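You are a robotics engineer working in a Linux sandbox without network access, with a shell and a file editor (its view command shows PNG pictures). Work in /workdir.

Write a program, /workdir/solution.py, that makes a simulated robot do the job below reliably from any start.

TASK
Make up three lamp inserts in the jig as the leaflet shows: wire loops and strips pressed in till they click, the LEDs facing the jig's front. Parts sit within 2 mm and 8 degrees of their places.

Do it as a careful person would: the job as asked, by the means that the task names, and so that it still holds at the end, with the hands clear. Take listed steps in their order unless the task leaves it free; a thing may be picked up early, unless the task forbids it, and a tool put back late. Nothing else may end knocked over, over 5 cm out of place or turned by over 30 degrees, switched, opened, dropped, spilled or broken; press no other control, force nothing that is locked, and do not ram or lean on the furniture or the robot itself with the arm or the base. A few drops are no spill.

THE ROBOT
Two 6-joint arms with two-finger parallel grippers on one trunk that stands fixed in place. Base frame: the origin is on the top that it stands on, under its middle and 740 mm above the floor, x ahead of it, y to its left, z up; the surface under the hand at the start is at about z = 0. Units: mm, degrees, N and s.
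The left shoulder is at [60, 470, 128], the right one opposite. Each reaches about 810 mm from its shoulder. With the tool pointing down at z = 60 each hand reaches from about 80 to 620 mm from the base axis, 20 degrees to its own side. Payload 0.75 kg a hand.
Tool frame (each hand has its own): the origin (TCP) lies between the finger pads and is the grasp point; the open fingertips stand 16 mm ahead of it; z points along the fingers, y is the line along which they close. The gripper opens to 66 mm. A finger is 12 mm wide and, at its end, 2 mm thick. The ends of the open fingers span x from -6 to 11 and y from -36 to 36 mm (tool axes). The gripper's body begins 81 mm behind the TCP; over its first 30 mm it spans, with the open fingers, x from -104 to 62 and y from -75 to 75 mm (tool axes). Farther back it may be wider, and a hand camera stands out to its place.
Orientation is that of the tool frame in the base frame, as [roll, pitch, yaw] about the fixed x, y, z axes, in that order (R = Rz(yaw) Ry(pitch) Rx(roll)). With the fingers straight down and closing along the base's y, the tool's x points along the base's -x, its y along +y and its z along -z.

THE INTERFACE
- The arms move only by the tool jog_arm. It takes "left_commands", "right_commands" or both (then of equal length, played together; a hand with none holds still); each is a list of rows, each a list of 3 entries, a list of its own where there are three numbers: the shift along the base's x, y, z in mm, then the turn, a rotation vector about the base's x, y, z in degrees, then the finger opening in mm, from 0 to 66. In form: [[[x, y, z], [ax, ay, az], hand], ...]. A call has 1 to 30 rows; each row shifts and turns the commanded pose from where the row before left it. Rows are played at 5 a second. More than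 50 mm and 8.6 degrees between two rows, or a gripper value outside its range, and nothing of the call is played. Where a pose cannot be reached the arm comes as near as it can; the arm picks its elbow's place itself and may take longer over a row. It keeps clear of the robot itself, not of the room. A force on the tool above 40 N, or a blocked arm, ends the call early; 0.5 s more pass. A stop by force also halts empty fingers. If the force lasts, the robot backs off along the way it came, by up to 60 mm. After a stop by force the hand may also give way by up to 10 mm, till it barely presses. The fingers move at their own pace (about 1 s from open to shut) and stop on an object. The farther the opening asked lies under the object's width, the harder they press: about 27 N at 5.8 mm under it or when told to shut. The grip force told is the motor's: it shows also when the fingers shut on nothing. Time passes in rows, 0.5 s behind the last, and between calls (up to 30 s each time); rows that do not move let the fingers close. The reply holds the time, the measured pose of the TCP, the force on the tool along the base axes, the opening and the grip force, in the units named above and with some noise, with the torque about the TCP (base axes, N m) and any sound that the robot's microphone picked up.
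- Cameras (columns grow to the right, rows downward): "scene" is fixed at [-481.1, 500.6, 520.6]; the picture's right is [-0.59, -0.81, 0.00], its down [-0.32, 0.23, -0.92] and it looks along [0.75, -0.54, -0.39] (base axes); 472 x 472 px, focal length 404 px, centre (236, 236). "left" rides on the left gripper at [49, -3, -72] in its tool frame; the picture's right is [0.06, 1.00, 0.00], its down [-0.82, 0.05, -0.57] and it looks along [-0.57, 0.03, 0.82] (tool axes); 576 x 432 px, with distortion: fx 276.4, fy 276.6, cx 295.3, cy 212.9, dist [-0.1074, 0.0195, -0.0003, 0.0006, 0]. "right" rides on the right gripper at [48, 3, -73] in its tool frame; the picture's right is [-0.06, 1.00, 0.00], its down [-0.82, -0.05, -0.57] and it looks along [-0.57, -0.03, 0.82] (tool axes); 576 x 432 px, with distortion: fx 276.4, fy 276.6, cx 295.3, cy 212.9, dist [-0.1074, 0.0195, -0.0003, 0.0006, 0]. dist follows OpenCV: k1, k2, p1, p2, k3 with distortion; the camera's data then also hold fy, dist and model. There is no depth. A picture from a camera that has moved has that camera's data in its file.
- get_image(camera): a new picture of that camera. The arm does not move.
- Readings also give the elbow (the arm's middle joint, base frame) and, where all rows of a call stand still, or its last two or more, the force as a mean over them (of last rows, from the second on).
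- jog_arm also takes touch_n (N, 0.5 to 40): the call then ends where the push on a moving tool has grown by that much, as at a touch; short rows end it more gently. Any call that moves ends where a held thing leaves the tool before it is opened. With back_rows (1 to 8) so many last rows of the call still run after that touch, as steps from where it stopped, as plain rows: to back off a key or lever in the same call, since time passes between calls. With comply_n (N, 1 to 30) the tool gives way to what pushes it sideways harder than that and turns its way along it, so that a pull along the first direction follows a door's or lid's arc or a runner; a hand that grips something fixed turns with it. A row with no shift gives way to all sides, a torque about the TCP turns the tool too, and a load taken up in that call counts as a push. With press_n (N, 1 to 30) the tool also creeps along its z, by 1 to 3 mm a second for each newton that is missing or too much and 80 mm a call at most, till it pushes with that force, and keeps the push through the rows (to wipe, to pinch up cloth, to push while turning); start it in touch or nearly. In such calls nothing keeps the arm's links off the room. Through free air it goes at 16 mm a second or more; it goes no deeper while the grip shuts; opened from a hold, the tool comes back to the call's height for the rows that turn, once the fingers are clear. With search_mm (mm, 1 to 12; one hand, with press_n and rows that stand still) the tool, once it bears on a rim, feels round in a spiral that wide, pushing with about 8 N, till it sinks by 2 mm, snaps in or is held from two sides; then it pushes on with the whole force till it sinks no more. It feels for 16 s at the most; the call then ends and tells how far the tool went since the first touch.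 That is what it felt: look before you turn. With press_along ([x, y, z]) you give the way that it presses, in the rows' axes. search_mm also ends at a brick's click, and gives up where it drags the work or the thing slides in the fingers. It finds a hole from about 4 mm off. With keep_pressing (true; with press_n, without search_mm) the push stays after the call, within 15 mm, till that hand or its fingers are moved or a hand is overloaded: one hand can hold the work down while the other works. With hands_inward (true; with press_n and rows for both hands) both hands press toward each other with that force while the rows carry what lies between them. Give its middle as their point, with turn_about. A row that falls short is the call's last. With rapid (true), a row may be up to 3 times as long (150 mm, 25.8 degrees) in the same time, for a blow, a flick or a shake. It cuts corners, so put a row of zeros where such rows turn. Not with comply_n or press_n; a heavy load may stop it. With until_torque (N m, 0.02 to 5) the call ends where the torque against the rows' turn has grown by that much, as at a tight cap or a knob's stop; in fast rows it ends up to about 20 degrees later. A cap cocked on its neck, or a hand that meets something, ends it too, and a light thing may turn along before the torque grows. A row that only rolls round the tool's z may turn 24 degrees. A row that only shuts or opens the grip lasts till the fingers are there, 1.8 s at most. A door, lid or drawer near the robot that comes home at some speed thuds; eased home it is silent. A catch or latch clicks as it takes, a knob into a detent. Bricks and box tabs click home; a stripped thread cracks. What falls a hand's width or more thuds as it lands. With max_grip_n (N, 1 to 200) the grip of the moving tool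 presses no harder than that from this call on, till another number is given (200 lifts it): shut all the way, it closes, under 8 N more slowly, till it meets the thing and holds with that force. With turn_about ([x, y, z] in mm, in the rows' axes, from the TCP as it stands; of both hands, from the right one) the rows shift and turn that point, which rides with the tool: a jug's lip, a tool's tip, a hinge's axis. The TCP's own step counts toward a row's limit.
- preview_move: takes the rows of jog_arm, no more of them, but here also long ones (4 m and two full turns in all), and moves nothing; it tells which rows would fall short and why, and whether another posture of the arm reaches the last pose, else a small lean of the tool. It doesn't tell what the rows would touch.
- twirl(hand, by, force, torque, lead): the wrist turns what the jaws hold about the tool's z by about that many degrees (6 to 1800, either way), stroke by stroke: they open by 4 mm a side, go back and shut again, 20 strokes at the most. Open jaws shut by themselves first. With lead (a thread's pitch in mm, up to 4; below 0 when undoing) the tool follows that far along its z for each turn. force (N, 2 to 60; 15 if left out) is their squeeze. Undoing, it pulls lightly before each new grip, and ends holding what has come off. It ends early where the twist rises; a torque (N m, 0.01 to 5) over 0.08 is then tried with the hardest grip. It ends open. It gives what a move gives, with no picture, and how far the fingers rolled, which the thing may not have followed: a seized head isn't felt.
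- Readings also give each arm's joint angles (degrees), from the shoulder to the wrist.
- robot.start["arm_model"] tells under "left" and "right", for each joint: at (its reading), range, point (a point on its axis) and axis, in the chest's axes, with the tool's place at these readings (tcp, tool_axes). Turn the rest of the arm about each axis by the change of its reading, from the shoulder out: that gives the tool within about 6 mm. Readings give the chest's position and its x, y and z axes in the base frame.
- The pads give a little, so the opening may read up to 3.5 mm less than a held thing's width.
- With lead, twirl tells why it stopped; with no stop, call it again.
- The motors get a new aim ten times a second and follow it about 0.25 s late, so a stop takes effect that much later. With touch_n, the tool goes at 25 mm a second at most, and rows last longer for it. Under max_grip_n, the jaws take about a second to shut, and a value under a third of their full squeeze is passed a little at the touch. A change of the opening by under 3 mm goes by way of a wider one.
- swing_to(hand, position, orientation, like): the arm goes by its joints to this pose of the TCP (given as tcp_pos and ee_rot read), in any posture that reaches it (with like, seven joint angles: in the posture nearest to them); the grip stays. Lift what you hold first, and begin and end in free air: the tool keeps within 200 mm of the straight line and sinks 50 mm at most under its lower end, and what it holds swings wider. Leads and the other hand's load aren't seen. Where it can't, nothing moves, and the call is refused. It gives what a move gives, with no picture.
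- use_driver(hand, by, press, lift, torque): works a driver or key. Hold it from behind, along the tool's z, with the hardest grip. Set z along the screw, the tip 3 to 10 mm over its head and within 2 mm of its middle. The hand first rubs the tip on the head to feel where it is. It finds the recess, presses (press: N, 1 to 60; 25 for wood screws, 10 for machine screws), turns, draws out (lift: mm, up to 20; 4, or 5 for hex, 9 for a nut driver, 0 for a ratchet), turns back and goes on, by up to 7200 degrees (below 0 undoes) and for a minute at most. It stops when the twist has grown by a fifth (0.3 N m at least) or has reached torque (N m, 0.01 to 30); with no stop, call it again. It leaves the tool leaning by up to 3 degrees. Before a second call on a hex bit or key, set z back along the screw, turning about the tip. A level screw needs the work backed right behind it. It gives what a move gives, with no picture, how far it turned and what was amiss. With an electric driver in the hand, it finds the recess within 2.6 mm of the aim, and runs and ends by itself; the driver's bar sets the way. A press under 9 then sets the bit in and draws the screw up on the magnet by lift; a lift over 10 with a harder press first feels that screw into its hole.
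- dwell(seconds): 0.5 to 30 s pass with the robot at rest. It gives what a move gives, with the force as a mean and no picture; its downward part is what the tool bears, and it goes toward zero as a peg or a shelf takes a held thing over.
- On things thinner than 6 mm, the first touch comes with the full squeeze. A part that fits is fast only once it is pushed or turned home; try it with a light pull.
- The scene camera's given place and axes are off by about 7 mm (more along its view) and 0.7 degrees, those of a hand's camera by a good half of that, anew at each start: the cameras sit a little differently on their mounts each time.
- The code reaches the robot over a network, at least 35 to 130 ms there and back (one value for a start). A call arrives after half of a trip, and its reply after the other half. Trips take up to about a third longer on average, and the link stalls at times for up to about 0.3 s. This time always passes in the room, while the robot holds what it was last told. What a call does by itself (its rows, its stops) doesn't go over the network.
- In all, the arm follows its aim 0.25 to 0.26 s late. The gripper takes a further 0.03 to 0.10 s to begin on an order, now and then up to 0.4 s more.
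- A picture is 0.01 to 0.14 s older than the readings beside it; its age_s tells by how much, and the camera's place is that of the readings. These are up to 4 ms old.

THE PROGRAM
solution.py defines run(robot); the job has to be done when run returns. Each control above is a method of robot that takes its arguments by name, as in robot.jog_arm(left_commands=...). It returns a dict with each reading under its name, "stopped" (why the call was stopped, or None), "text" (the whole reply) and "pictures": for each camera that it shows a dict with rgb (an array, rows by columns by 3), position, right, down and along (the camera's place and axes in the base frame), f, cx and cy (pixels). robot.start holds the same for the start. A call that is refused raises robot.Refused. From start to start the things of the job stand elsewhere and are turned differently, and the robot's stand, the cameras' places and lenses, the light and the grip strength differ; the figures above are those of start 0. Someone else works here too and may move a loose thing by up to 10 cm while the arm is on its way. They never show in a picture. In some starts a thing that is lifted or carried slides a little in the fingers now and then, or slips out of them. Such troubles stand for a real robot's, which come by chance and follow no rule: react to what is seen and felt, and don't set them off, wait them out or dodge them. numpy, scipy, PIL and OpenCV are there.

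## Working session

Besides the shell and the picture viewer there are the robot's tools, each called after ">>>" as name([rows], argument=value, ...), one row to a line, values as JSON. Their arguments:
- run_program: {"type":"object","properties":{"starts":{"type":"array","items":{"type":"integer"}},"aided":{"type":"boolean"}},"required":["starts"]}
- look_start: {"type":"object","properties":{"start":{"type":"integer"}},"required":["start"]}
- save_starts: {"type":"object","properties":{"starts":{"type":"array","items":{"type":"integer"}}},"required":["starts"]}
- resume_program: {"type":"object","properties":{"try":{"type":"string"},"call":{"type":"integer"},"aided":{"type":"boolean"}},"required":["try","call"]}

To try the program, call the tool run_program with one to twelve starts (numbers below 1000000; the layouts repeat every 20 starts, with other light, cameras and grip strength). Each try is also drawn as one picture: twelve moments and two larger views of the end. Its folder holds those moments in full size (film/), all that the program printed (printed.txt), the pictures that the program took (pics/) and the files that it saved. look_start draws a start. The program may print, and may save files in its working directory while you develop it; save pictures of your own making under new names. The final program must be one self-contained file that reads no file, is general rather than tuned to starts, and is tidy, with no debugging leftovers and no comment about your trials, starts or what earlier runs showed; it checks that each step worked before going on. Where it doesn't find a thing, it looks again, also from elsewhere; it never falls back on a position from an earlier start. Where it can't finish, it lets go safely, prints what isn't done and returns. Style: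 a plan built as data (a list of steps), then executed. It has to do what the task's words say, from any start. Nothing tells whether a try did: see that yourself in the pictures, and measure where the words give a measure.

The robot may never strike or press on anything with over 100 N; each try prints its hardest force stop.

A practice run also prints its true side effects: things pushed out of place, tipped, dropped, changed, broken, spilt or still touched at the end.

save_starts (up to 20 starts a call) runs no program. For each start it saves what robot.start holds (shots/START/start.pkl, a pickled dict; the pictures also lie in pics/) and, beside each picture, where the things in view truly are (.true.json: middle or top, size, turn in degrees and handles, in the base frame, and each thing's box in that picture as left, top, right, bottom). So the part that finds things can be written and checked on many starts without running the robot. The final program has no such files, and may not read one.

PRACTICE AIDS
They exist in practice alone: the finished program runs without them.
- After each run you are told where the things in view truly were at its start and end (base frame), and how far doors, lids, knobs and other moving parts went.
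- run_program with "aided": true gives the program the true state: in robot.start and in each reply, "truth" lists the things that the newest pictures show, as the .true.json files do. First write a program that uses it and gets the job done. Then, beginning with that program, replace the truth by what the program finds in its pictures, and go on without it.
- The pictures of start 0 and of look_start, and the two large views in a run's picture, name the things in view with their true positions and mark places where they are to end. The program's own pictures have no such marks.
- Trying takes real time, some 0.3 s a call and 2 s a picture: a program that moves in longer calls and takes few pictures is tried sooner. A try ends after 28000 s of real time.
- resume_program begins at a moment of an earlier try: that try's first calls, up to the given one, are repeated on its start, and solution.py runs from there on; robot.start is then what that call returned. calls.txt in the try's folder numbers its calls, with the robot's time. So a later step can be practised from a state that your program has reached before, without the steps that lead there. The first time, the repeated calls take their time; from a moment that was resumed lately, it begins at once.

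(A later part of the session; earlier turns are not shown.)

View /workdir/view/a.png

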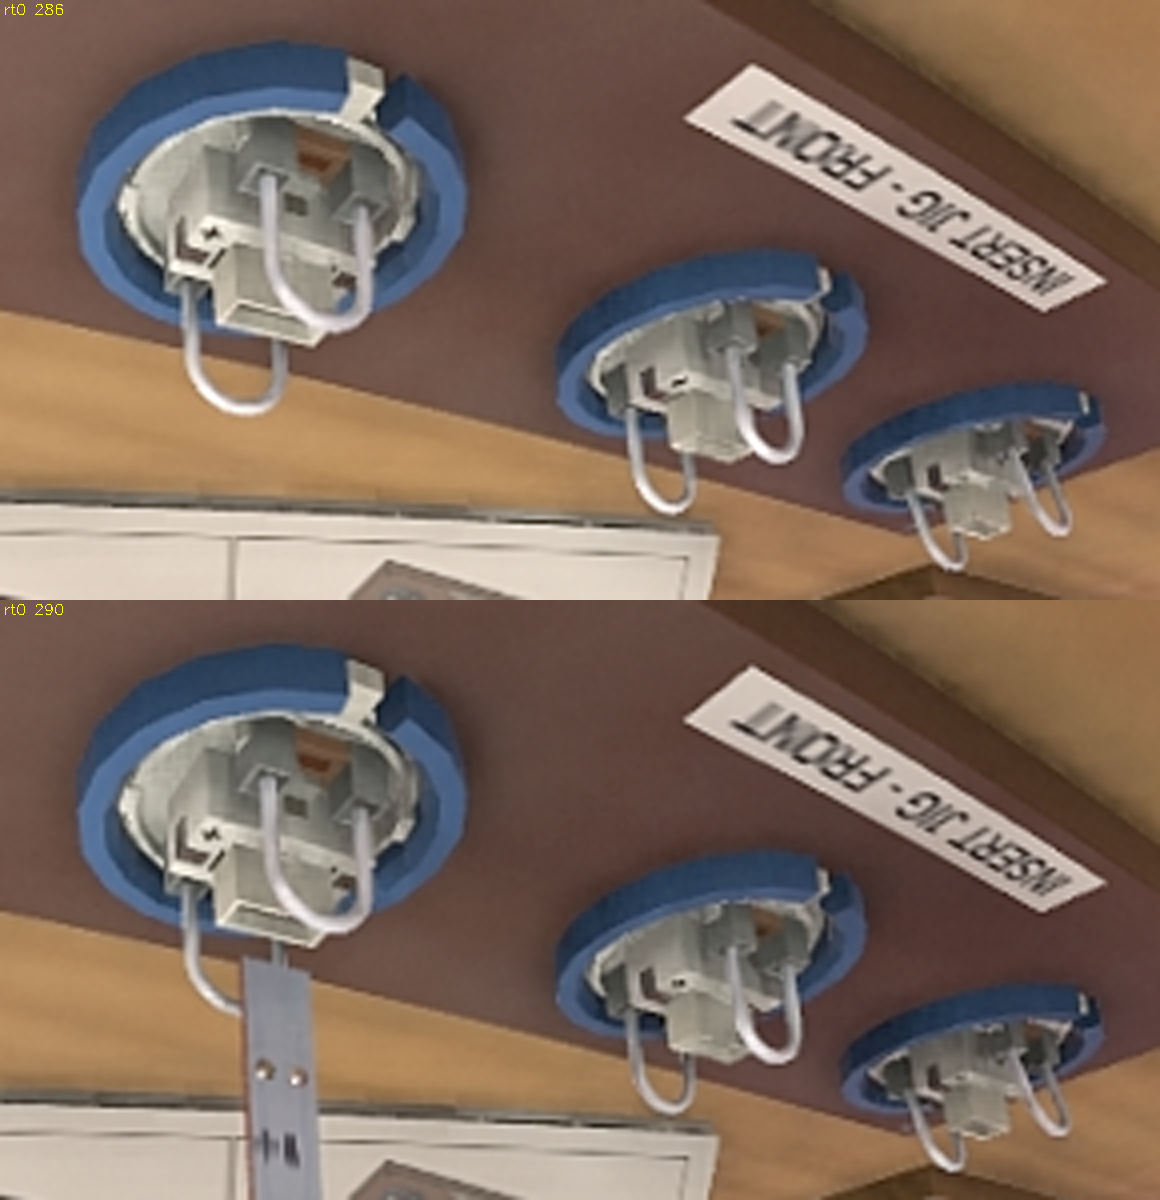

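```bash
cd /workdir; ls; ls src dev; wc -l src/*; cat dev/build.sh dev/exp.sh; cat dev/harness.py
```

```text
__pycache__
dev
pics
runs
shots
solution.py
src
start0
survey.py
view
dev:
base.py
build.sh
capposes.pkl
e1.py
e10.py
e11.py
e2.py
e3.py
e4.py
e5.py
e6.py
e7.py
e8.py
e9.py
ed.py
exp.sh
fixposes.pkl
harness.py
kin.py
layouts.py
lib.py
models.py
mount4.pkl
obs.pkl
pics.py
rec.py
seen.py
show.py
synth.py
tools.py

src:
a_math.py
b_shapes_core.py
b_shapes_parts.py
c_vision.py
d_kinematics.py
e_room.py
f_belief.py
g_arm.py
h_things.py
i_bench.py
j_grasps.py
k_work.py
   63 src/a_math.py
   69 src/b_shapes_core.py
  103 src/b_shapes_parts.py
  238 src/c_vision.py
   57 src/d_kinematics.py
  153 src/e_room.py
   72 src/f_belief.py
  236 src/g_arm.py
  129 src/h_things.py
  229 src/i_bench.py
   92 src/j_grasps.py
  161 src/k_work.py
 1602 total
#!/bin/bash
# build.sh LAST LOUD [RESUME]
cd /workdir; { cat src/*.py; echo; echo "LAST, LOUD, RESUME = ${1:-99}, ${2:-0}, '${3}'"; cat dev/harness.py; } > solution.py; python3 -m py_compile solution.py
#!/bin/bash
cd /workdir; { cat src/*.py; echo; echo "LAST, LOUD, RESUME = 99, ${2:-0}, '${3}'"; cat dev/harness.py dev/$1; } > solution.py; python3 -m py_compile solution.py


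import pickle, time, traceback, os, sys, io
np.set_printoptions(precision=2, suppress=True, linewidth=220)
NOTES, MEASURES, REC = [], [], None
def DEBUG(level, *what):
    call = REC.count if REC else 0
    if level == 3:
        _, photo, thing, guess, doubt, found, good = what
        MEASURES.append((call, thing.kind.name, guess, found.at, found.score, good, doubt, photo.arm.camera.local, photo.width,
                         [(t.kind.name, inv(photo.at) @ t.at) for t in BENCH.things if t is not thing and t.kind is not LEAFLET]))
        what = ('  see', thing.kind.name, good, round(found.score, 2), 'inn', twist_of(inv(guess) @ found.at), 'prior', np.sqrt(np.diag(doubt)), 'noise', np.sqrt(np.diag(noise_of(found))))
    line = f'[{call}] ' + ' '.join(f'{w:.2f}' if isinstance(w, float) else str(w) for w in what)
    NOTES.append(line)
    if level <= LOUD: print(line)
class Recorder:
    def __init__(s, robot, count=0):
        s._r = robot; s.start = robot.start; s.Refused = robot.Refused; s.log = {count: ('start', {}, robot.start)}; s.t0 = time.time(); s.count = count
    def __getattr__(s, name):
        def call(**k):
            r = getattr(s._r, name)(**k); s.count += 1; s.log[s.count] = (name, k, r); return r
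        return call
def named():
    return {id(v): k for k, v in globals().items() if isinstance(v, (Kind, Recorder)) or isinstance(v, type) and v.__module__ == Kind.__module__}
def save_state(path, state):
    names = named()
    class P(pickle.Pickler):
        def persistent_id(s, o):
            if isinstance(o, Photo): return 'NOTHING'
            return names.get(id(o))
        def reducer_override(s, o):
            if id(type(o)) in names: return object.__new__, (type(o),), o.__dict__
            return NotImplemented
    with open(path, 'wb') as f: P(f).dump(state)
NOTHING = None
def load_state(path):
    class U(pickle.Unpickler):
        def persistent_load(s, k): return globals()[k]
    return U(open(path, 'rb')).load()
def run(robot):
    global REC, BENCH
    REC = Recorder(robot); first = 0
    try:
        if RESUME:
            BENCH, first, REC.count = load_state(RESUME); REC.log = {}
        else: BENCH = Bench(REC)
        for n in range(first, min(LAST, len(PLAN))):
            DEBUG(0, '==', n, PLAN[n][0].__name__, PLAN[n][1:], 'wall', round(time.time() - REC.t0))
            PLAN[n][0](BENCH, *PLAN[n][1:])
            save_state(f'state{n + 1}.pkl', (BENCH, n + 1, REC.count))
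    except Exception: DEBUG(0, traceback.format_exc())
    pickle.dump((REC.log, MEASURES), open('log.pkl', 'wb')); open('notes.txt', 'w').write('\n'.join(NOTES))
    print('calls', REC.count, 'pics', sum(n == 'get_image' for n, _, _ in REC.log.values()), 'wall', round(time.time() - REC.t0), 'cpu', round(time.process_time()))
```

```bash
cd /workdir; cat src/a_math.py src/b_shapes_core.py src/b_shapes_parts.py
```

```text
import itertools
from functools import cached_property

import cv2
import numpy as np
from scipy.optimize import least_squares
from scipy.spatial.transform import Rotation

# ---------------------------------------------------------------- poses (4 x 4 matrices; mm and degrees)

X, Y, Z = np.eye(3)


def turn(vector):
    return Rotation.from_rotvec(np.array(vector, float), degrees=True).as_matrix()


def turn_of(matrix):
    return Rotation.from_matrix(matrix[:3, :3]).as_rotvec(degrees=True)


def pose(place=(0, 0, 0), rotation=None):
    result = np.eye(4)
    result[:3, 3] = place
    if rotation is not None:
        result[:3, :3] = rotation
    return result


def flat(x, y, z=0.0, yaw=0.0):
    return pose((x, y, z), turn(Z * yaw))


def nudge(twist):
    return pose(twist[:3], turn(twist[3:]))


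def twist_of(matrix):
    return np.r_[matrix[:3, 3], turn_of(matrix)]


def inv(matrix):
    return pose(-matrix[:3, :3].T @ matrix[:3, 3], matrix[:3, :3].T)


def apply(matrix, points):
    return np.asarray(points, float) @ matrix[:3, :3].T + matrix[:3, 3]


def yaw_of(matrix):
    return np.degrees(np.arctan2(matrix[1, 0], matrix[0, 0]))


def norm(vector):
    return float(np.linalg.norm(vector))


def wrap(angle, period=360.0):
    return (angle + period / 2) % period - period / 2


def spread(*sigmas):
    return np.diag(np.square(np.array(sigmas, float)))


# ---------------------------------------------------------------- shapes of the parts and fixtures

WOOD, WHITE, SHADE, GREY = (165, 130, 82), (190, 190, 182), (135, 128, 122), (118, 126, 124)
DARK, BLACK, COPPER = (62, 64, 60), (24, 22, 22), (120, 76, 45)
BLUE, NAVY, PLATE, BOARD = (55, 80, 125), (26, 42, 72), (78, 58, 54), (100, 75, 46)
STEEL, RUST = (135, 140, 160), (105, 48, 28)

BOARD_TOP, POST_X, POST_TOP, TOWER_TOP, STRIP_LENGTH = 12.0, 11.92, 9.74, 21.2, 288.0
RINGS = [flat(0, y, 0, 180) for y in (-90, 0, 90)]
LOOP_HOLDERS = [flat(x, y, 0, 90) for x in (-26, 26) for y in (-45, 0, 45)]
STRIP_HOLDERS = [flat(0, y, 0, 180) for y in (58, 0, -58)]


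def oblong(x0, x1, y0, y1, z):
    return np.array([[x0, y0, z], [x1, y0, z], [x1, y1, z], [x0, y1, z]], float)


def centred(x, y, half_x, half_y, z):
    return oblong(x - half_x, x + half_x, y - half_y, y + half_y, z)


def circle(radius, z, sides=32, start=0.0, end=360.0):
    angles = np.radians(np.linspace(start, end, sides + 1))
    return np.stack([radius * np.cos(angles), radius * np.sin(angles), np.full(sides + 1, float(z))], 1)


class Shape:
    """Quads, anticlockwise from outside, in patches of one colour each. What lies over `height` isn't matched."""

    def __init__(self, height=np.inf):
        self.height = height
        self.quads, self.patch, self.colours = np.zeros((0, 4, 3)), np.zeros(0, int), np.zeros((0, 3))

    @property
    def corners(self):
        return self.quads[self.quads[..., 2] <= self.height]

    def add(self, quads, colour):
        quads = np.reshape(quads, (-1, 4, 3))
        self.patch = np.r_[self.patch, np.full(len(quads), len(self.colours))]
        self.quads, self.colours = np.concatenate([self.quads, quads]), np.vstack([self.colours, colour])
        return self

    def strip(self, first, second, colour, patches=1):
        """The surface between two lines."""
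        for quads in np.array_split(np.stack([first[:-1], first[1:], second[1:], second[:-1]], 1), patches):
            self.add(quads, colour)
        return self

    def sleeve(self, first, second, colour, patches=4):
        """The surface between two closed outlines."""
        return self.strip(np.vstack([first, first[:1]]), np.vstack([second, second[:1]]), colour, patches)

    def block(self, top, foot, colour, side):
        return self.add(top, colour).sleeve(top * [1, 1, 0] + Z * foot, top, side)

    def socket(self, outlines, foot, colour, side, funnel):
        """A post with a funnelled hole, from the outlines of its top, its mouth and its throat."""
        top, mouth, throat = outlines
        self.sleeve(top * [1, 1, 0] + Z * foot, top, side).sleeve(top, mouth, colour, 1)
        return self.sleeve(mouth, throat, funnel).add(throat, DARK)

    def join(self, other, at):
        self.patch = np.r_[self.patch, other.patch + len(self.colours)]
        self.quads = np.concatenate([self.quads, apply(at, other.quads)])
        self.colours = np.vstack([self.colours, other.colours])
        return self


def cap_shape():
    """Origin under the middle of the disc, x toward the tab."""
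    shape = Shape()
    profile = ((21, 0), (21, 1.86), (19.75, 1.86), (19.75, 3.76), (18.41, 3.76), (18.41, 1.36), (0, 1.36))
    for outer, inner, colour in zip(profile, profile[1:], (SHADE, WHITE, SHADE, WHITE, GREY, GREY)):
        shape.strip(circle(*outer), circle(*inner), colour, 4 if inner[0] else 1)
    shape.block(centred(0, 0, 6.48, 12.76, 12.54), 1.36, WHITE, SHADE)
    tower = [centred(0, 0, 3.18, 7.59, TOWER_TOP), centred(0, 0, 2.4, 6.81, TOWER_TOP), centred(0, 0, 1, 5.35, 19.24)]
    shape.socket(tower, 12.54, WHITE, SHADE, SHADE)
    for x, y in itertools.product((POST_X, -POST_X), (6.95, -6.95)):
        post = [centred(x, y, half, half, z) for half, z in ((2.85, POST_TOP), (2.23, POST_TOP), (0.72, 7.92))]
        shape.socket(post, 1.36, GREY, DARK, (85, 90, 88))
    shape.block(oblong(19.8, 25.31, -2.46, 2.46, 3.8), 0, WHITE, SHADE)
    shape.block(oblong(9.1, 14.3, -3.97, 3.97, 4.93), 1.36, COPPER, DARK)
    shape.add([centred(3.5, 10.89, 1.5, 0.3, 12.6), centred(3.5, 10.89, 0.3, 1.5, 12.6)], DARK)
    shape.add([centred(0, y, 2.4, 0.3, 12.6) for y in (7.81, -7.81)], DARK)
    return shape.add([centred(0, y, 2.29, 1.71, 12.6) for y in (11.05, -11.05)], (110, 100, 96))


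def loop_shape():
    """Origin between the tips of the pins, z up, y from leg to leg."""
    def wire(path, radius):
        along = np.gradient(path, axis=0)
        across = np.cross(along / np.linalg.norm(along, axis=1, keepdims=True), X)
        section = circle(radius, 0, 8)[None]
        rings = path[:, None] + section[..., :1] * X + section[..., 1:2] * across[:, None]
        return np.stack([rings[:-1, :-1], rings[:-1, 1:], rings[1:, 1:], rings[1:, :-1]], 2)

    arch = [(0, 7.05 * x, 17.36 + 6.68 * y) for x, y, _ in circle(1, 0, 10, 0, 180)]
    body = wire(np.array([(0, 7.05, 5), (0, 7.05, 16.4), *arch, (0, -7.05, 16.4), (0, -7.05, 5)]), 0.95)
    shape = Shape()
    for part in np.split(body, (2, 5, 9, 12)):
        shape.add(part, (185, 183, 180))
    for y in (7.05, -7.05):
        shape.add(wire(np.array([(0, y, 0), (0, y, 5.0)]), 0.5), (110, 105, 100))
    return shape


def strip_shape():
    """Origin in the middle of the lower end, z up, the LEDs toward x."""
    shape, heights = Shape(100), np.linspace(0, STRIP_LENGTH, 25)[:, None] * Z
    edges = [corner + heights for corner in centred(0, 0, 0.5, 5, 0)]
    for first, second, colour in zip(edges, np.roll(edges, -1, 0), (RUST, STEEL, RUST, RUST)):
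        shape.strip(second, first, colour, 8)
    face = pose(X * 0.6, turn(Y * 90))
    return shape.add([apply(face, centred(-z, 0, 1.7, 1.5, 0)) for z in np.arange(55, 280, 28.7)], (175, 170, 120))


def ring_shape():
    """Origin in the middle, on the plate; the gap is toward x."""
    def outline(radius, z):
        line = circle(radius, z, 17, 10, 350)
        line[[0, -1], 1] = 3.84, -3.84
        return line

    lines = [outline(*corner) for corner in ((27.2, 0), (27.2, 6.48), (23.53, 6.48), (21.59, 4.04), (21.59, 0))]
    ring = Shape()
    for outer, inner, colour, patches in zip(lines, lines[1:], (NAVY, BLUE, BLUE, NAVY), (4, 2, 6, 4)):
        ring.strip(outer, inner, colour, patches)
    return ring.add([lines[n][0] for n in (0, 1, 2, 4)], NAVY).add([lines[n][-1] for n in (4, 2, 1, 0)], NAVY)


def plate_shape():
    """The jig without its rings. Origin in the middle one, on the plate; the front is toward -x."""
    shape = Shape().block(oblong(-52, 43.7, -139.8, 139.8, 0), -BOARD_TOP, PLATE, (40, 25, 20))
    return shape.add(oblong(-48.6, -37.4, -48.2, 48.2, 0.2), (170, 168, 160))


def rack_shape(board, holder, slot, height, seats):
    """Origin in the middle of the board's top."""
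    shape = Shape().block(centred(0, 0, *board, 0), -BOARD_TOP, BOARD, (60, 42, 22))
    top, mouth = centred(0, 0, *holder, height), centred(0, 0, *slot, height)
    for seat in seats:
        shape.join(Shape().sleeve(top * [1, 1, 0], top, (36, 54, 90)).sleeve(top, mouth, BLUE, 1).add(mouth, NAVY), seat)
    return shape


def finger_shape(opening):
    """Both fingers, in the tool's frame."""
    tip, middle = oblong(-1.3, 8.6, 0, 2, 16), oblong(-16.2, 16.7, 4.1, 20, -25)
    root, carriage = oblong(-27, 25, 7, 25, -55), oblong(-27, 25, 7, 25, -75)
    finger = Shape().add(tip, BLACK).sleeve(middle, tip, BLACK).sleeve(root, middle, BLACK).sleeve(carriage, root, BLACK)
    shape = Shape().join(finger, pose(Y * opening / 2))
    finger.quads = (finger.quads * [1, -1, 1])[:, ::-1]
    return shape.join(finger, pose(-Y * opening / 2))


def finger_edges(opening):
    """Points on the edges that a hand's camera sees as the outline of its fingers, and those edges' directions."""
    edges = (((16.74, 20.05, -25), (8.57, 2.05, 16), 24), ((7.7, 0, 16), (-0.4, 0, 16), 5), ((-1.28, -0.09, 16), (-21.65, 5.61, -40), 24))
    points, directions = [], []
    for sign, (first, last, count) in itertools.product((1, -1), edges):
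        line = (np.linspace(first, last, count + 2)[1:-1] + Y * opening / 2) * [1, sign, 1]
        points.append(line)
        directions.append(np.gradient(line, axis=0) * sign)
    return np.concatenate(points), np.concatenate(directions)


def leaflet_shape():
    """Origin in the middle of the face's lower edge; it faces -x and leans back."""
    return Shape().join(Shape().add(oblong(0, 297, -210, 210, 0), WHITE), pose(rotation=turn(Y * -63)))
```

```bash
cd /workdir; cat src/c_vision.py src/d_kinematics.py
```

```text
# ---------------------------------------------------------------- vision: draw a model, match it to a picture

class View:
    """A picture with the lens distortion taken out. `read` is the camera's pose as the robot tells it."""

    def __init__(self, shot):
        rgb = np.sqrt(np.asarray(shot["rgb"], np.float32) / 255)
        margin = 40 if "dist" in shot else 0
        self.f, self.centre = float(shot["f"]), np.array([shot["cx"], shot["cy"]], float) + margin
        lens = np.array([[self.f, 0, shot["cx"]], [0, shot.get("fy", self.f), shot["cy"]], [0, 0, 1]])
        ideal = np.array([[self.f, 0, self.centre[0]], [0, self.f, self.centre[1]], [0, 0, 1]])
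        height, width = rgb.shape[:2]
        self.size = np.array([width, height]) + 2 * margin
        u, v = cv2.initUndistortRectifyMap(lens, np.array(shot.get("dist", np.zeros(5)), float), None, ideal,
                                           tuple(int(n) for n in self.size), cv2.CV_32FC1)
        self.image = cv2.remap(rgb, u, v, cv2.INTER_CUBIC, borderMode=cv2.BORDER_REPLICATE)
        self.usable = (u > 1) & (v > 1) & (u < width - 2) & (v < height - 2)
        axes = np.array([shot["right"], shot["down"], shot["along"]], float).T
        self.read = pose(shot["position"], Rotation.from_matrix(axes).as_matrix())

    def pixels(self, points):
        """Where points given in the camera's frame show."""
        points = np.asarray(points, float)
        return points[..., :2] / np.maximum(points[..., 2:], 1.0) * self.f + self.centre

    def rays(self, pixels):
        plane = (np.asarray(pixels, float) - self.centre) / self.f
        return np.concatenate([plane, np.ones_like(plane[..., :1])], -1)

    def on_level(self, camera, pixels, height):
        """The points at that height which show at these pixels, for a camera at that pose."""
        rays = self.rays(pixels) @ camera[:3, :3].T
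        return camera[:3, 3] + rays * (height - camera[2, 3]) / np.minimum(rays[..., 2:], -1e-3)


def rasterise(quads, focal, centre, width, height):
    """The number of the nearest quad at each pixel (-1 for none), and the inverse of its depth."""
    normals = np.cross(quads[:, 2] - quads[:, 0], quads[:, 3] - quads[:, 1])
    offsets = np.einsum("ij,ij->i", normals, quads[:, 0])
    shown = np.flatnonzero((offsets < -1e-6) & (quads[..., 2].min(1) > 5))
    corners = quads[shown, :, :2] / quads[shown, :, 2:] * focal + centre
    planes = normals[shown] / offsets[shown, None]

    def runs(first, last):
        counts = np.maximum(last - first, 0)
        owner = np.repeat(np.arange(len(counts)), counts)
        return owner, np.arange(counts.sum()) + np.repeat(first - np.cumsum(counts) + counts, counts)

    def whole(values, limit):
        return np.clip(np.ceil(values), 0, limit).astype(int)

    face, row = runs(whole(corners[..., 1].min(1), height), whole(corners[..., 1].max(1), height))
    start, end = corners[face], np.roll(corners, -1, 1)[face]
    above, below = start[..., 1] - row[:, None], end[..., 1] - row[:, None]
    crosses = (above <= 0) != (below <= 0)
    column = start[..., 0] + (end[..., 0] - start[..., 0]) * above / np.where(crosses, above - below, 1)
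    span, column = runs(whole(np.where(crosses, column, 1e6).min(1), width),
                        whole(np.where(crosses, column, -1e6).max(1), width))
    slope = planes[face, 0] / focal
    base = planes[face, 1] * (row - centre[1]) / focal + planes[face, 2] - slope * centre[0]
    keys = ((slope[span] * column + base[span]) * 1e9).astype(np.int64) * 4096 + (shown[face] + 1)[span]
    buffer = np.zeros(width * height, np.int64)
    np.maximum.at(buffer, (row * width)[span] + column, keys)
    buffer = buffer.reshape(height, width)
    return (buffer & 4095) - 1, (buffer >> 12) * 1e-9


def band_pass(stack, blur):
    """Keeps the edges of a stack of pictures, and drops their grain and their smooth shading."""
    fine = cv2.GaussianBlur(stack, (0, 0), blur)
    return (fine - cv2.GaussianBlur(fine, (0, 0), 2.2)).reshape(stack.shape)


class Window:
    """A part of a view, scaled down by `shrink`, in which models are drawn and compared with the picture."""
    FINE = 3

    def __init__(self, view, points, shrink=1.0, margin=9):
        pixels = view.pixels(points)
        low = np.clip(np.floor(pixels.min(0) - margin * shrink), 0, view.size).astype(int)
        high = np.clip(np.ceil(pixels.max(0) + margin * shrink), 0, view.size).astype(int)
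        self.width, self.height = (int(n) for n in (high - low) // shrink)
        self.empty = min(self.width, self.height) < 12
        if self.empty:
            return
        self.f, self.centre = view.f / shrink, (view.centre - low) / shrink
        part = np.s_[low[1]:high[1], low[0]:high[0]]
        image, usable = view.image[part], view.usable[part].astype(np.float32)
        if shrink > 1:
            scale, size = np.eye(2, 3) / shrink, (self.width, self.height)
            image = cv2.warpAffine(cv2.GaussianBlur(image, (0, 0), 0.4 * shrink), scale, size)
            usable = cv2.warpAffine(usable, scale, size)
        self.image = np.ascontiguousarray(image)
        self.edges = band_pass(self.image, 0.6)
        self.usable = cv2.erode(usable, np.ones((5, 5), np.uint8)) > 0.99
        self.blur = float(np.hypot(0.7, 0.9 / shrink))

    def draw(self, bodies):
        """Draws (shape, pose in the camera's frame) pairs: each patch's share of each pixel, and what is in front."""
        quads = np.concatenate([apply(at, shape.quads) for shape, at in bodies])
        firsts = np.cumsum([1] + [len(shape.colours) for shape, _ in bodies])
        patch = np.concatenate([[0]] + [shape.patch + first for (shape, _), first in zip(bodies, firsts)])
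        owner = np.concatenate([[-1]] + [np.full(len(shape.patch), n) for n, (shape, _) in enumerate(bodies)])
        colours = np.concatenate([[WOOD]] + [shape.colours for shape, _ in bodies])
        fine, width, height = self.FINE, self.width, self.height
        quad, nearness = rasterise(quads, self.f * fine, self.centre * fine + (fine - 1) / 2, width * fine, height * fine)
        drawn = patch[quad + 1]
        seen = np.bincount(drawn.ravel(), minlength=len(colours)) > 0
        index = (np.cumsum(seen) - 1)[drawn]
        cell = (np.arange(height * fine) // fine * width)[:, None] + np.arange(width * fine) // fine
        count = int(seen.sum())
        shares = np.bincount((cell * count + index).ravel(), minlength=height * width * count)
        shares = shares.reshape(height, width, count).astype(np.float32) / fine ** 2
        front = cv2.dilate(np.floor(nearness * 1e6) * 64 + owner[quad + 1] + 1, np.ones((2 * fine + 1,) * 2, np.uint8))
        front = front[fine // 2::fine, fine // 2::fine].astype(np.int64)
        return shares, np.sqrt(colours[seen] / 255.0), (front & 63) - 1, (front >> 6) * 1e-6

    def explain(self, shares, colours, weights):
        """Finds the colour of each patch, near its nominal one, that explains the picture's edges best."""
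        used = weights > 0
        root = np.sqrt(weights[used])[:, None]
        basis = band_pass(shares, self.blur)[used]
        weighted, target = basis * root, self.edges[used] * root
        nominal = (shares[used] @ colours).mean(0)
        colours = colours * self.image[used].mean(0) / nominal
        normal = (weighted.T @ weighted).astype(float)
        stiff = np.diag(0.03 * np.diag(normal) + 0.05)
        colours = np.linalg.solve(normal + stiff, weighted.T @ target + stiff @ colours).astype(np.float32)
        return colours, self.edges[used] - basis @ colours

    def motion(self, picture, nearness, mine, at):
        """How the drawn picture's edges change with the six parts of a twist of the body at that pose."""
        row, column = np.nonzero(mine)
        rays = np.stack([(column - self.centre[0]) / self.f, (row - self.centre[1]) / self.f, np.ones(len(row))], 1)
        near = np.maximum(nearness[mine], 1e-4)[:, None]
        lever = rays / near - at[:3, 3]
        moves = np.concatenate([np.broadcast_to(at[:3, :3].T, (len(row), 3, 3)),
                                np.cross(at[:3, :3].T, lever[:, None]) * np.radians(1)], 1)
        flow = (moves[..., :2] - rays[:, None, :2] * moves[..., 2:]) * (near * self.f)[:, None]
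        down, right = np.gradient(picture, axis=(0, 1))
        change = np.zeros((self.height, self.width, 3, 6), np.float32)
        change[mine] = -(right[mine][..., None] * flow[:, None, :, 0] + down[mine][..., None] * flow[:, None, :, 1])
        return band_pass(change.reshape(self.height, self.width, 18), self.blur).reshape(change.shape)


class Match:
    """A body's pose in the camera's frame, its information matrix, and the share of the edges that it explains."""

    def __init__(self, at, information=None, score=0.0, area=0.0):
        self.at, self.score, self.area = at, score, area
        self.information = np.zeros((6, 6)) if information is None else information


def match(view, shape, guess, doubt, shrinks=(2.0, 1.0), around=(), start=None, rounds=7):
    """Fits the pose of a shape to a view, from coarse to fine.

    `doubt` is the covariance of the guess, as a twist in the shape's frame. `around` lists other
    (shape, pose) pairs, which are drawn where they are.
    """
    at, prior, found = guess if start is None else start, np.linalg.inv(doubt), Match(guess)
    for shrink in shrinks:
        window = Window(view, apply(at, shape.corners), shrink)
        if window.empty:
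            return Match(guess)
        for _ in range(rounds):
            shares, colours, owner, nearness = window.draw([(shape, at), *around])
            mine = owner == 0
            used = (cv2.dilate(mine.astype(np.uint8), np.ones((5, 5), np.uint8)) > 0) & window.usable
            if used.sum() < 30:
                return Match(guess)
            weights = used.astype(np.float32)
            _, misfit = window.explain(shares, colours, weights)
            misfit = np.square(misfit).sum(1)
            scale = 2.0 * np.mean(misfit) + 1e-6
            weights[used] = 1 / (1 + misfit / scale)
            colours, misfit = window.explain(shares, colours, weights)
            jacobian = window.motion(shares @ colours, nearness, mine, at)[used].reshape(-1, 6).astype(float)
            weighted = jacobian * np.repeat(weights[used], 3)[:, None] / (scale * 12)
            information = weighted.T @ jacobian
            step = np.linalg.solve(information + prior, weighted.T @ misfit.ravel() - prior @ twist_of(inv(guess) @ at))
            at = at @ nudge(step * 1.25)
            score = 1 - np.square(misfit).sum() / np.square(window.edges[used]).sum()
            found = Match(at, information, float(score), float(used.sum() * shrink ** 2))
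            if step @ (information + prior) @ step < 0.3:
                break
    return found


def slide(view, shape, guess, reach, shrink=2.0, around=()):
    """Slides the drawn shape over the picture by up to `reach` pixels. Gives the best pose and its correlation."""
    window = Window(view, apply(guess, shape.corners), shrink, 6 + reach / shrink)
    if window.empty:
        return guess, -1.0
    shares, colours, owner, _ = window.draw([(shape, guess), *around])
    mine = cv2.dilate((owner == 0).astype(np.uint8), np.ones((3, 3), np.uint8))
    if mine.sum() < 20:
        return guess, -1.0
    left, top, width, height = cv2.boundingRect(mine)
    part = np.s_[top:top + height, left:left + width]
    mask = np.repeat(mine[part][..., None], 3, 2).astype(np.float32)
    pattern = band_pass((shares @ colours).astype(np.float32), 1.0)[part] * mask
    steps = int(reach / shrink)
    picture = band_pass(window.image, 0.9) * window.usable[..., None]
    picture = np.pad(picture, ((steps, steps), (steps, steps), (0, 0)))
    picture = picture[top:top + height + 2 * steps, left:left + width + 2 * steps]
    energy = np.maximum(cv2.matchTemplate(picture * picture, mask, cv2.TM_CCORR), 0)
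    power = float(np.square(pattern).sum())
    agreement = cv2.matchTemplate(picture, pattern, cv2.TM_CCORR) / np.sqrt((energy + 0.03 * power) * power + 1e-9)
    _, best, _, where = cv2.minMaxLoc(agreement)
    middle = apply(guess, shape.corners.mean(0))
    moved = view.rays(view.pixels(middle) + (np.array(where) - steps) * shrink) * middle[2]
    return pose(moved - middle) @ guess, best


def fit_fingers(views, opening, guess):
    """The tool's pose in the camera's frame, from the outline of the dark fingers against changing backgrounds."""
    view, (points, directions) = views[0], finger_edges(opening)
    light = np.max([np.square(each.image.mean(2)) for each in views], 0)
    twist = np.zeros(6)
    for reach in (30, 14, 6, 3):
        pixels = view.pixels(apply(guess @ nudge(twist), points))
        along = view.pixels(apply(guess @ nudge(twist), points + 0.1 * directions)) - pixels
        outward = along[:, ::-1] * [-1, 1] / np.linalg.norm(along, axis=1, keepdims=True)
        steps = np.arange(-reach, reach + 0.1, 0.25)
        lines = (pixels[:, None] + outward[:, None] * steps[:, None]).astype(np.float32)
        profiles = cv2.remap(light, lines[..., 0], lines[..., 1], cv2.INTER_LINEAR, borderMode=cv2.BORDER_REPLICATE)
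        rise = cv2.GaussianBlur(np.gradient(profiles, axis=1), (0, 0), 4, sigmaY=0.01)
        edge, weights = lines[np.arange(len(lines)), rise.argmax(1)], np.clip(rise.max(1) / 0.005, 0, 1) * 6 / reach

        def misfit(trial):
            off = ((view.pixels(apply(guess @ nudge(trial), points)) - edge) * outward).sum(1)
            return np.r_[off * weights, trial / (3, 3, 3, 0.6, 0.6, 0.6)]

        result = least_squares(misfit, twist, loss="cauchy")
        twist = result.x
    return guess @ nudge(twist) if np.percentile(np.abs(result.fun), 70) < 1 else None


# ---------------------------------------------------------------- the arms' geometry

SHOULDER = {"left": np.array([60.0, 470.0, 128.0]), "right": np.array([60.0, -470.0, 128.0])}
ELBOW, FOREARM, HAND = np.array([59.55, 0.0, 300.0]), 300.0, 199.74
LOWEST, HIGHEST = np.array([-150, -95, 24, -165, 12, -168.0]), np.array([150, 66, 168, 165, 122, 168.0])


def about(axis, degrees):
    """Turns about one axis (0, 1 or 2) by an array of angles."""
    angle, first, second = np.radians(degrees), (axis + 1) % 3, (axis + 2) % 3
    result = np.zeros(np.shape(angle) + (4, 4))
    result[..., axis, axis] = result[..., 3, 3] = 1
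    result[..., first, first] = result[..., second, second] = np.cos(angle)
    result[..., second, first], result[..., first, second] = np.sin(angle), -np.sin(angle)
    return result


def links(side, joints):
    """The frames of the six links, the last one at the TCP, for one posture or an array of them."""
    frame, frames = pose(SHOULDER[side]), []
    for n, (step, axis) in enumerate(zip((0 * Z, 0 * Z, ELBOW, FOREARM * Z, 0 * Z, HAND * Z), (2, 1, 1, 2, 1, 2))):
        frame = frame @ pose(step) @ about(axis, np.asarray(joints)[..., n])
        frames.append(frame)
    return frames


def forward(side, joints):
    return links(side, joints)[-1]


def inverse(side, tool):
    """The joint angles, elbow up and wrist bent down, for one tool pose or an array of them."""
    wrist = tool[..., :3, 3] - HAND * tool[..., :3, 2] - SHOULDER[side]
    upper, crook = norm(ELBOW), np.arctan2(ELBOW[0], ELBOW[2])
    bend = np.arccos(np.clip((np.square(wrist).sum(-1) - upper ** 2 - FOREARM ** 2) / (2 * upper * FOREARM), -1, 1))
    lift = np.arctan2(np.hypot(wrist[..., 0], wrist[..., 1]), wrist[..., 2])
    lift = lift - np.arctan2(FOREARM * np.sin(bend), upper + FOREARM * np.cos(bend))
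    arm = np.degrees([np.arctan2(wrist[..., 1], wrist[..., 0]), lift - crook, bend + crook])
    rest = np.swapaxes(about(2, arm[0]) @ about(1, arm[1] + arm[2]), -1, -2)[..., :3, :3] @ tool[..., :3, :3]
    hand = np.degrees([np.arctan2(rest[..., 1, 2], rest[..., 0, 2]), np.arccos(np.clip(rest[..., 2, 2], -1, 1)),
                       np.arctan2(rest[..., 2, 1], -rest[..., 2, 0])])
    return np.moveaxis(np.concatenate([arm, hand]), 0, -1)


def jacobian(side, joints, point=(0, 0, 0)):
    """The shift (mm) and turn (degrees) of a point of the tool, along the base's axes, for one degree of each joint."""
    frames = links(side, joints)
    axes = np.array([frame[:3, axis] for frame, axis in zip(frames, (2, 1, 1, 2, 1, 2))])
    levers = apply(frames[-1], point) - np.array([frame[:3, 3] for frame in frames])
    return np.hstack([np.radians(np.cross(axes, levers)), axes]).T


def in_range(joints):
    """How far, in degrees, the joints are from the ends of the range that plans may use."""
    return np.minimum(joints - LOWEST, HIGHEST - joints).min(-1)
```

```bash
cd /workdir; cat src/e_room.py src/f_belief.py
```

```text
# ---------------------------------------------------------------- room to move

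def box(x0, x1, y0, y1, z0, z1):
    """A box is the pose of its middle, with its half sizes in the last row."""
    result = pose(((x0 + x1) / 2, (y0 + y1) / 2, (z0 + z1) / 2))
    result[3, :3] = (x1 - x0) / 2, (y1 - y0) / 2, (z1 - z0) / 2
    return result


def placed(at, boxes):
    """Boxes as they stand when their frame is at that pose, or at each of an array of poses."""
    boxes = np.reshape(boxes, (-1, 4, 4))
    frames = boxes.copy()
    frames[:, 3, :3] = 0
    result = at[..., None, :, :] @ frames
    result[..., 3, :3] = boxes[:, 3, :3]
    return result


def gaps(first, second):
    """The widest gap along any separating axis between each box of one array and its partner in the other."""
    back = np.swapaxes(first[:, :3, :3], 1, 2)
    r, t = back @ second[:, :3, :3], back @ (second[:, :3, 3:] - first[:, :3, 3:])
    size, a, b = np.abs(r), first[:, 3, :3, None], second[:, 3:, :3]
    faces = np.maximum((np.abs(t) - a - (size * b).sum(2, keepdims=True)).max((1, 2)),
                       (np.abs((r * t).sum(1)) - b[:, 0] - (size * a).sum(1)).max(1))
    i, j = [1, 2, 0], [2, 0, 1]
    edges = (np.abs(t[:, j] * r[:, i] - t[:, i] * r[:, j]) - a[:, i] * size[:, j] - a[:, j] * size[:, i]
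             - b[..., i] * size[..., j] - b[..., j] * size[..., i])
    sines = np.sqrt(np.maximum(1 - r * r, 1e-4))
    return np.maximum(faces, np.where(sines > 0.05, edges / sines, -np.inf).max((1, 2)))


def nearest(first, second, limit):
    """The least gap, up to a limit, between two sets of boxes, for each of several scenes."""
    def span(boxes):
        return (np.abs(boxes[..., :3, :3]) * boxes[..., 3:, :3]).sum(-1)

    apart = np.abs(first[:, :, None, :3, 3] - second[:, None, :, :3, 3]) - span(first)[:, :, None] - span(second)[:, None]
    scene, one, other = np.nonzero(apart.max(-1) < limit)
    result = np.full(len(first), float(limit))
    np.minimum.at(result, scene, gaps(first[scene, one], second[scene % len(second), other]))
    return result


def hand_boxes(opening):
    half = opening / 2
    return [box(-24, 24, -40, 40, -130, -100), box(-28, 28, -75, 75, -102, -78), box(-106, -24, -26, 26, -142, -78),
            box(24, 64, -14, 14, -100, -60), box(-22, 30, -half - 24, half + 24, -78, -45),
            box(-17, 20, -half - 18, half + 18, -45, -22), box(-12, 15, -half - 12, half + 12, -22, -4),
            box(-6, 10, -half - 6, half + 6, -4, 8)]


ARM_BOXES = {1: [box(-22, 22, -24, 24, 110, 270), box(-22, 88, -50, 50, 262, 326)],
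             2: [box(-24, 24, -50, 50, -25, 60), box(-16, 16, -24, 24, 60, 150), box(-19, 19, -42, 42, 150, 200)],
             3: [box(-22, 22, -38, 38, -100, 20)],
             4: [box(-36, 24, -32, 32, 0, 70)]}
ROBOT_BOXES = np.concatenate(
    [[box(-48, 48, -48, 48, 0, 70)], placed(pose((0, 0, 95), turn(Y * -18.5)), box(-30, 30, -30, 30, -40, 900))]
    + [placed(flat(x, y, 0, yaw), [box(-102, 102, -43, 43, 0, 14), box(-68, 68, -30, 30, 0, 90), box(-48, 48, -25, 25, 0, 175)])
       for x, y, _ in SHOULDER.values() for yaw in (0, 45, 90, 135)]
    + [placed(flat(x, y), box(-300, -90, -80, 80, 0, 75)) for x, y, _ in SHOULDER.values()])
SWEEP = np.array([9.0, 9.0, 8.0, 5.0, 6.0, 4.0])


def between(path, step=12.0):
    """Postures along a path of joint angles, so close that no point of the arm goes much over a step between two."""
    path = np.asarray(path, float)
    gone = np.r_[0, np.cumsum(np.linalg.norm(np.diff(path, axis=0) * SWEEP, axis=1) + 1e-9)]
    marks = np.union1d(gone, np.arange(0, gone[-1], step))
    return np.stack([np.interp(marks, gone, angles) for angles in path.T], 1)


class Room:
    """The obstacles to one arm, whose hand and load take up the given boxes."""
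    AMPLE = 30.0

    def __init__(self, side, obstacles, hand):
        self.side, self.obstacles, self.hand = side, np.asarray(obstacles)[None], hand

    def clearance(self, postures):
        """The least gap in each posture; below zero where the arm collides or a joint leaves its range."""
        postures = np.reshape(postures, (-1, 6))
        frames = links(self.side, postures)
        arm = np.concatenate([placed(frames[n], boxes) for n, boxes in ARM_BOXES.items()], 1)
        hand = placed(frames[5], self.hand)
        room = nearest(np.concatenate([arm, hand], 1), self.obstacles, self.AMPLE)
        own = nearest(hand[:, 1:], arm[:, :-1], 15.0) * self.AMPLE / 15.0
        return np.where(in_range(postures) < 0, -1.0, np.minimum(room, own))

    def route(self, start, goal):
        """A path of postures with as much clearance as can be found, or None."""
        ends, chance = np.array([start, goal]), np.random.default_rng(0)
        at_ends = self.clearance(ends)
        for wanted, gain, tries in ((24, 0.12, 150), (14, 0.04, 400), (7, 0.0, 1500)):
            def free(postures):
                away = np.linalg.norm((postures[:, None] - ends) * SWEEP, axis=2)
                needed = at_ends - 2 + np.maximum(gain * away, np.minimum(0.15 * away, 6 - at_ends))
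                return self.clearance(postures) >= np.minimum(needed.min(1), wanted)

            path = grow(start, goal, free, chance, tries)
            if path is not None:
                return shorten(path, free, chance)
        return None


def grow(start, goal, free, chance, tries):
    """Grows a random tree from each end until they meet."""
    def extend(tree, target, reach):
        postures, parents = tree
        nearest_one = int(np.argmin(np.linalg.norm((np.array(postures) - target) * SWEEP, axis=1)))
        line = between([postures[nearest_one], target])[1:]
        good = int(np.cumprod(free(line[:reach])).sum())
        if good:
            postures.append(line[good - 1])
            parents.append(nearest_one)
        return good == len(line), good > 0

    def back(tree):
        node, path = len(tree[0]) - 1, []
        while node >= 0:
            path.append(tree[0][node])
            node = tree[1][node]
        return path

    if free(between([start, goal])).all():
        return [start, goal]
    trees = [([start], [-1]), ([goal], [-1])]
    for attempt in range(tries):
        mine, other = trees[attempt % 2], trees[1 - attempt % 2]
        middle = mine[0][chance.integers(len(mine[0]))] if attempt % 4 < 2 else start + (goal - start) * chance.random()
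        target = np.clip(middle + chance.normal(size=6) * (20, 25, 25, 25, 25, 35), LOWEST, HIGHEST)
        if extend(mine, target, 20)[1] and extend(other, mine[0][-1], None)[0]:
            return back(trees[0])[::-1] + back(trees[1])[1:]
    return None


def shorten(path, free, chance):
    """Cuts corners of a path, in all joints or in some."""
    for attempt in range(60):
        path = between(path, 60.0)
        first, last = np.sort(chance.choice(len(path), 2, replace=False))
        part = path[first:last + 1]
        line = np.linspace(part[0], part[-1], len(part))
        cut = line[[0, -1]] if attempt % 2 else np.where(chance.random(6) < 0.5, line, part)
        if free(between(cut)).all():
            path = np.concatenate([path[:first], cut, path[last + 1:]])
        bends = np.linalg.norm(np.diff(np.diff(path, axis=0) / (1e-9 + np.linalg.norm(
            np.diff(path, axis=0), axis=1, keepdims=True)), axis=0), axis=1)
        path = path[np.r_[True, bends > 1e-3, True]]
    return path


# ---------------------------------------------------------------- what is known of the arms and the things

class Belief:
    """A Kalman filter over corrections to the joint readings, the cameras' mounts and the poses of things."""

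    def __init__(self):
        self.mean, self.doubt = np.zeros(0), np.zeros((0, 0))

    def add(self, sigmas):
        count = len(sigmas)
        self.mean, self.doubt = np.pad(self.mean, (0, count)), np.pad(self.doubt, (0, count))
        index = np.arange(len(self.mean) - count, len(self.mean))
        self.loosen(index, sigmas)
        return index

    def loosen(self, index, sigmas):
        self.doubt[index, index] += np.square(sigmas)

    def relation(self, first, second):
        """The pose of the second frame in the first, and how it changes with each correction."""
        at, slopes = inv(first.at) @ second.at, np.zeros((6, len(self.mean)))
        for n in np.setxor1d(first.depends, second.depends):
            self.mean[n] += 0.01
            slopes[:, n] = twist_of(inv(at) @ inv(first.at) @ second.at) / 0.01
            self.mean[n] -= 0.01
        return at, slopes

    def expect(self, first, second):
        """The pose of the second frame in the first, and its covariance."""
        at, slopes = self.relation(first, second)
        return at, slopes @ self.doubt @ slopes.T

    def learn(self, first, second, measured, noise, gate=45.0):
        """Takes in a measured pose of the second frame in the first, unless it is too much of a surprise."""
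        before = self.mean.copy()
        for _ in range(3):
            at, slopes = self.relation(first, second)
            surprise = twist_of(inv(at) @ measured) + slopes @ (self.mean - before)
            weight = np.linalg.inv(slopes @ self.doubt @ slopes.T + noise)
            gain = self.doubt @ slopes.T @ weight
            self.mean = before + gain @ surprise
        if surprise @ weight @ surprise > gate:
            self.mean = before
            return False
        self.doubt = self.doubt - gain @ slopes @ self.doubt
        self.doubt = (self.doubt + self.doubt.T) / 2
        return True


class Frame:
    """An uncertain pose in the frame of a parent, or in the base frame."""

    def __init__(self, belief, local, sigmas, parent=None):
        self.belief = belief
        self.put(local, sigmas, parent)

    def put(self, local, sigmas, parent=None):
        self.nominal, self.index, self.parent = local, self.belief.add(sigmas), parent

    @property
    def local(self):
        return self.nominal @ nudge(self.belief.mean[self.index])

    @property
    def at(self):
        return self.local if self.parent is None else self.parent.at @ self.local

    @property
    def depends(self):
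        return self.index if self.parent is None else np.r_[self.parent.depends, self.index]
```

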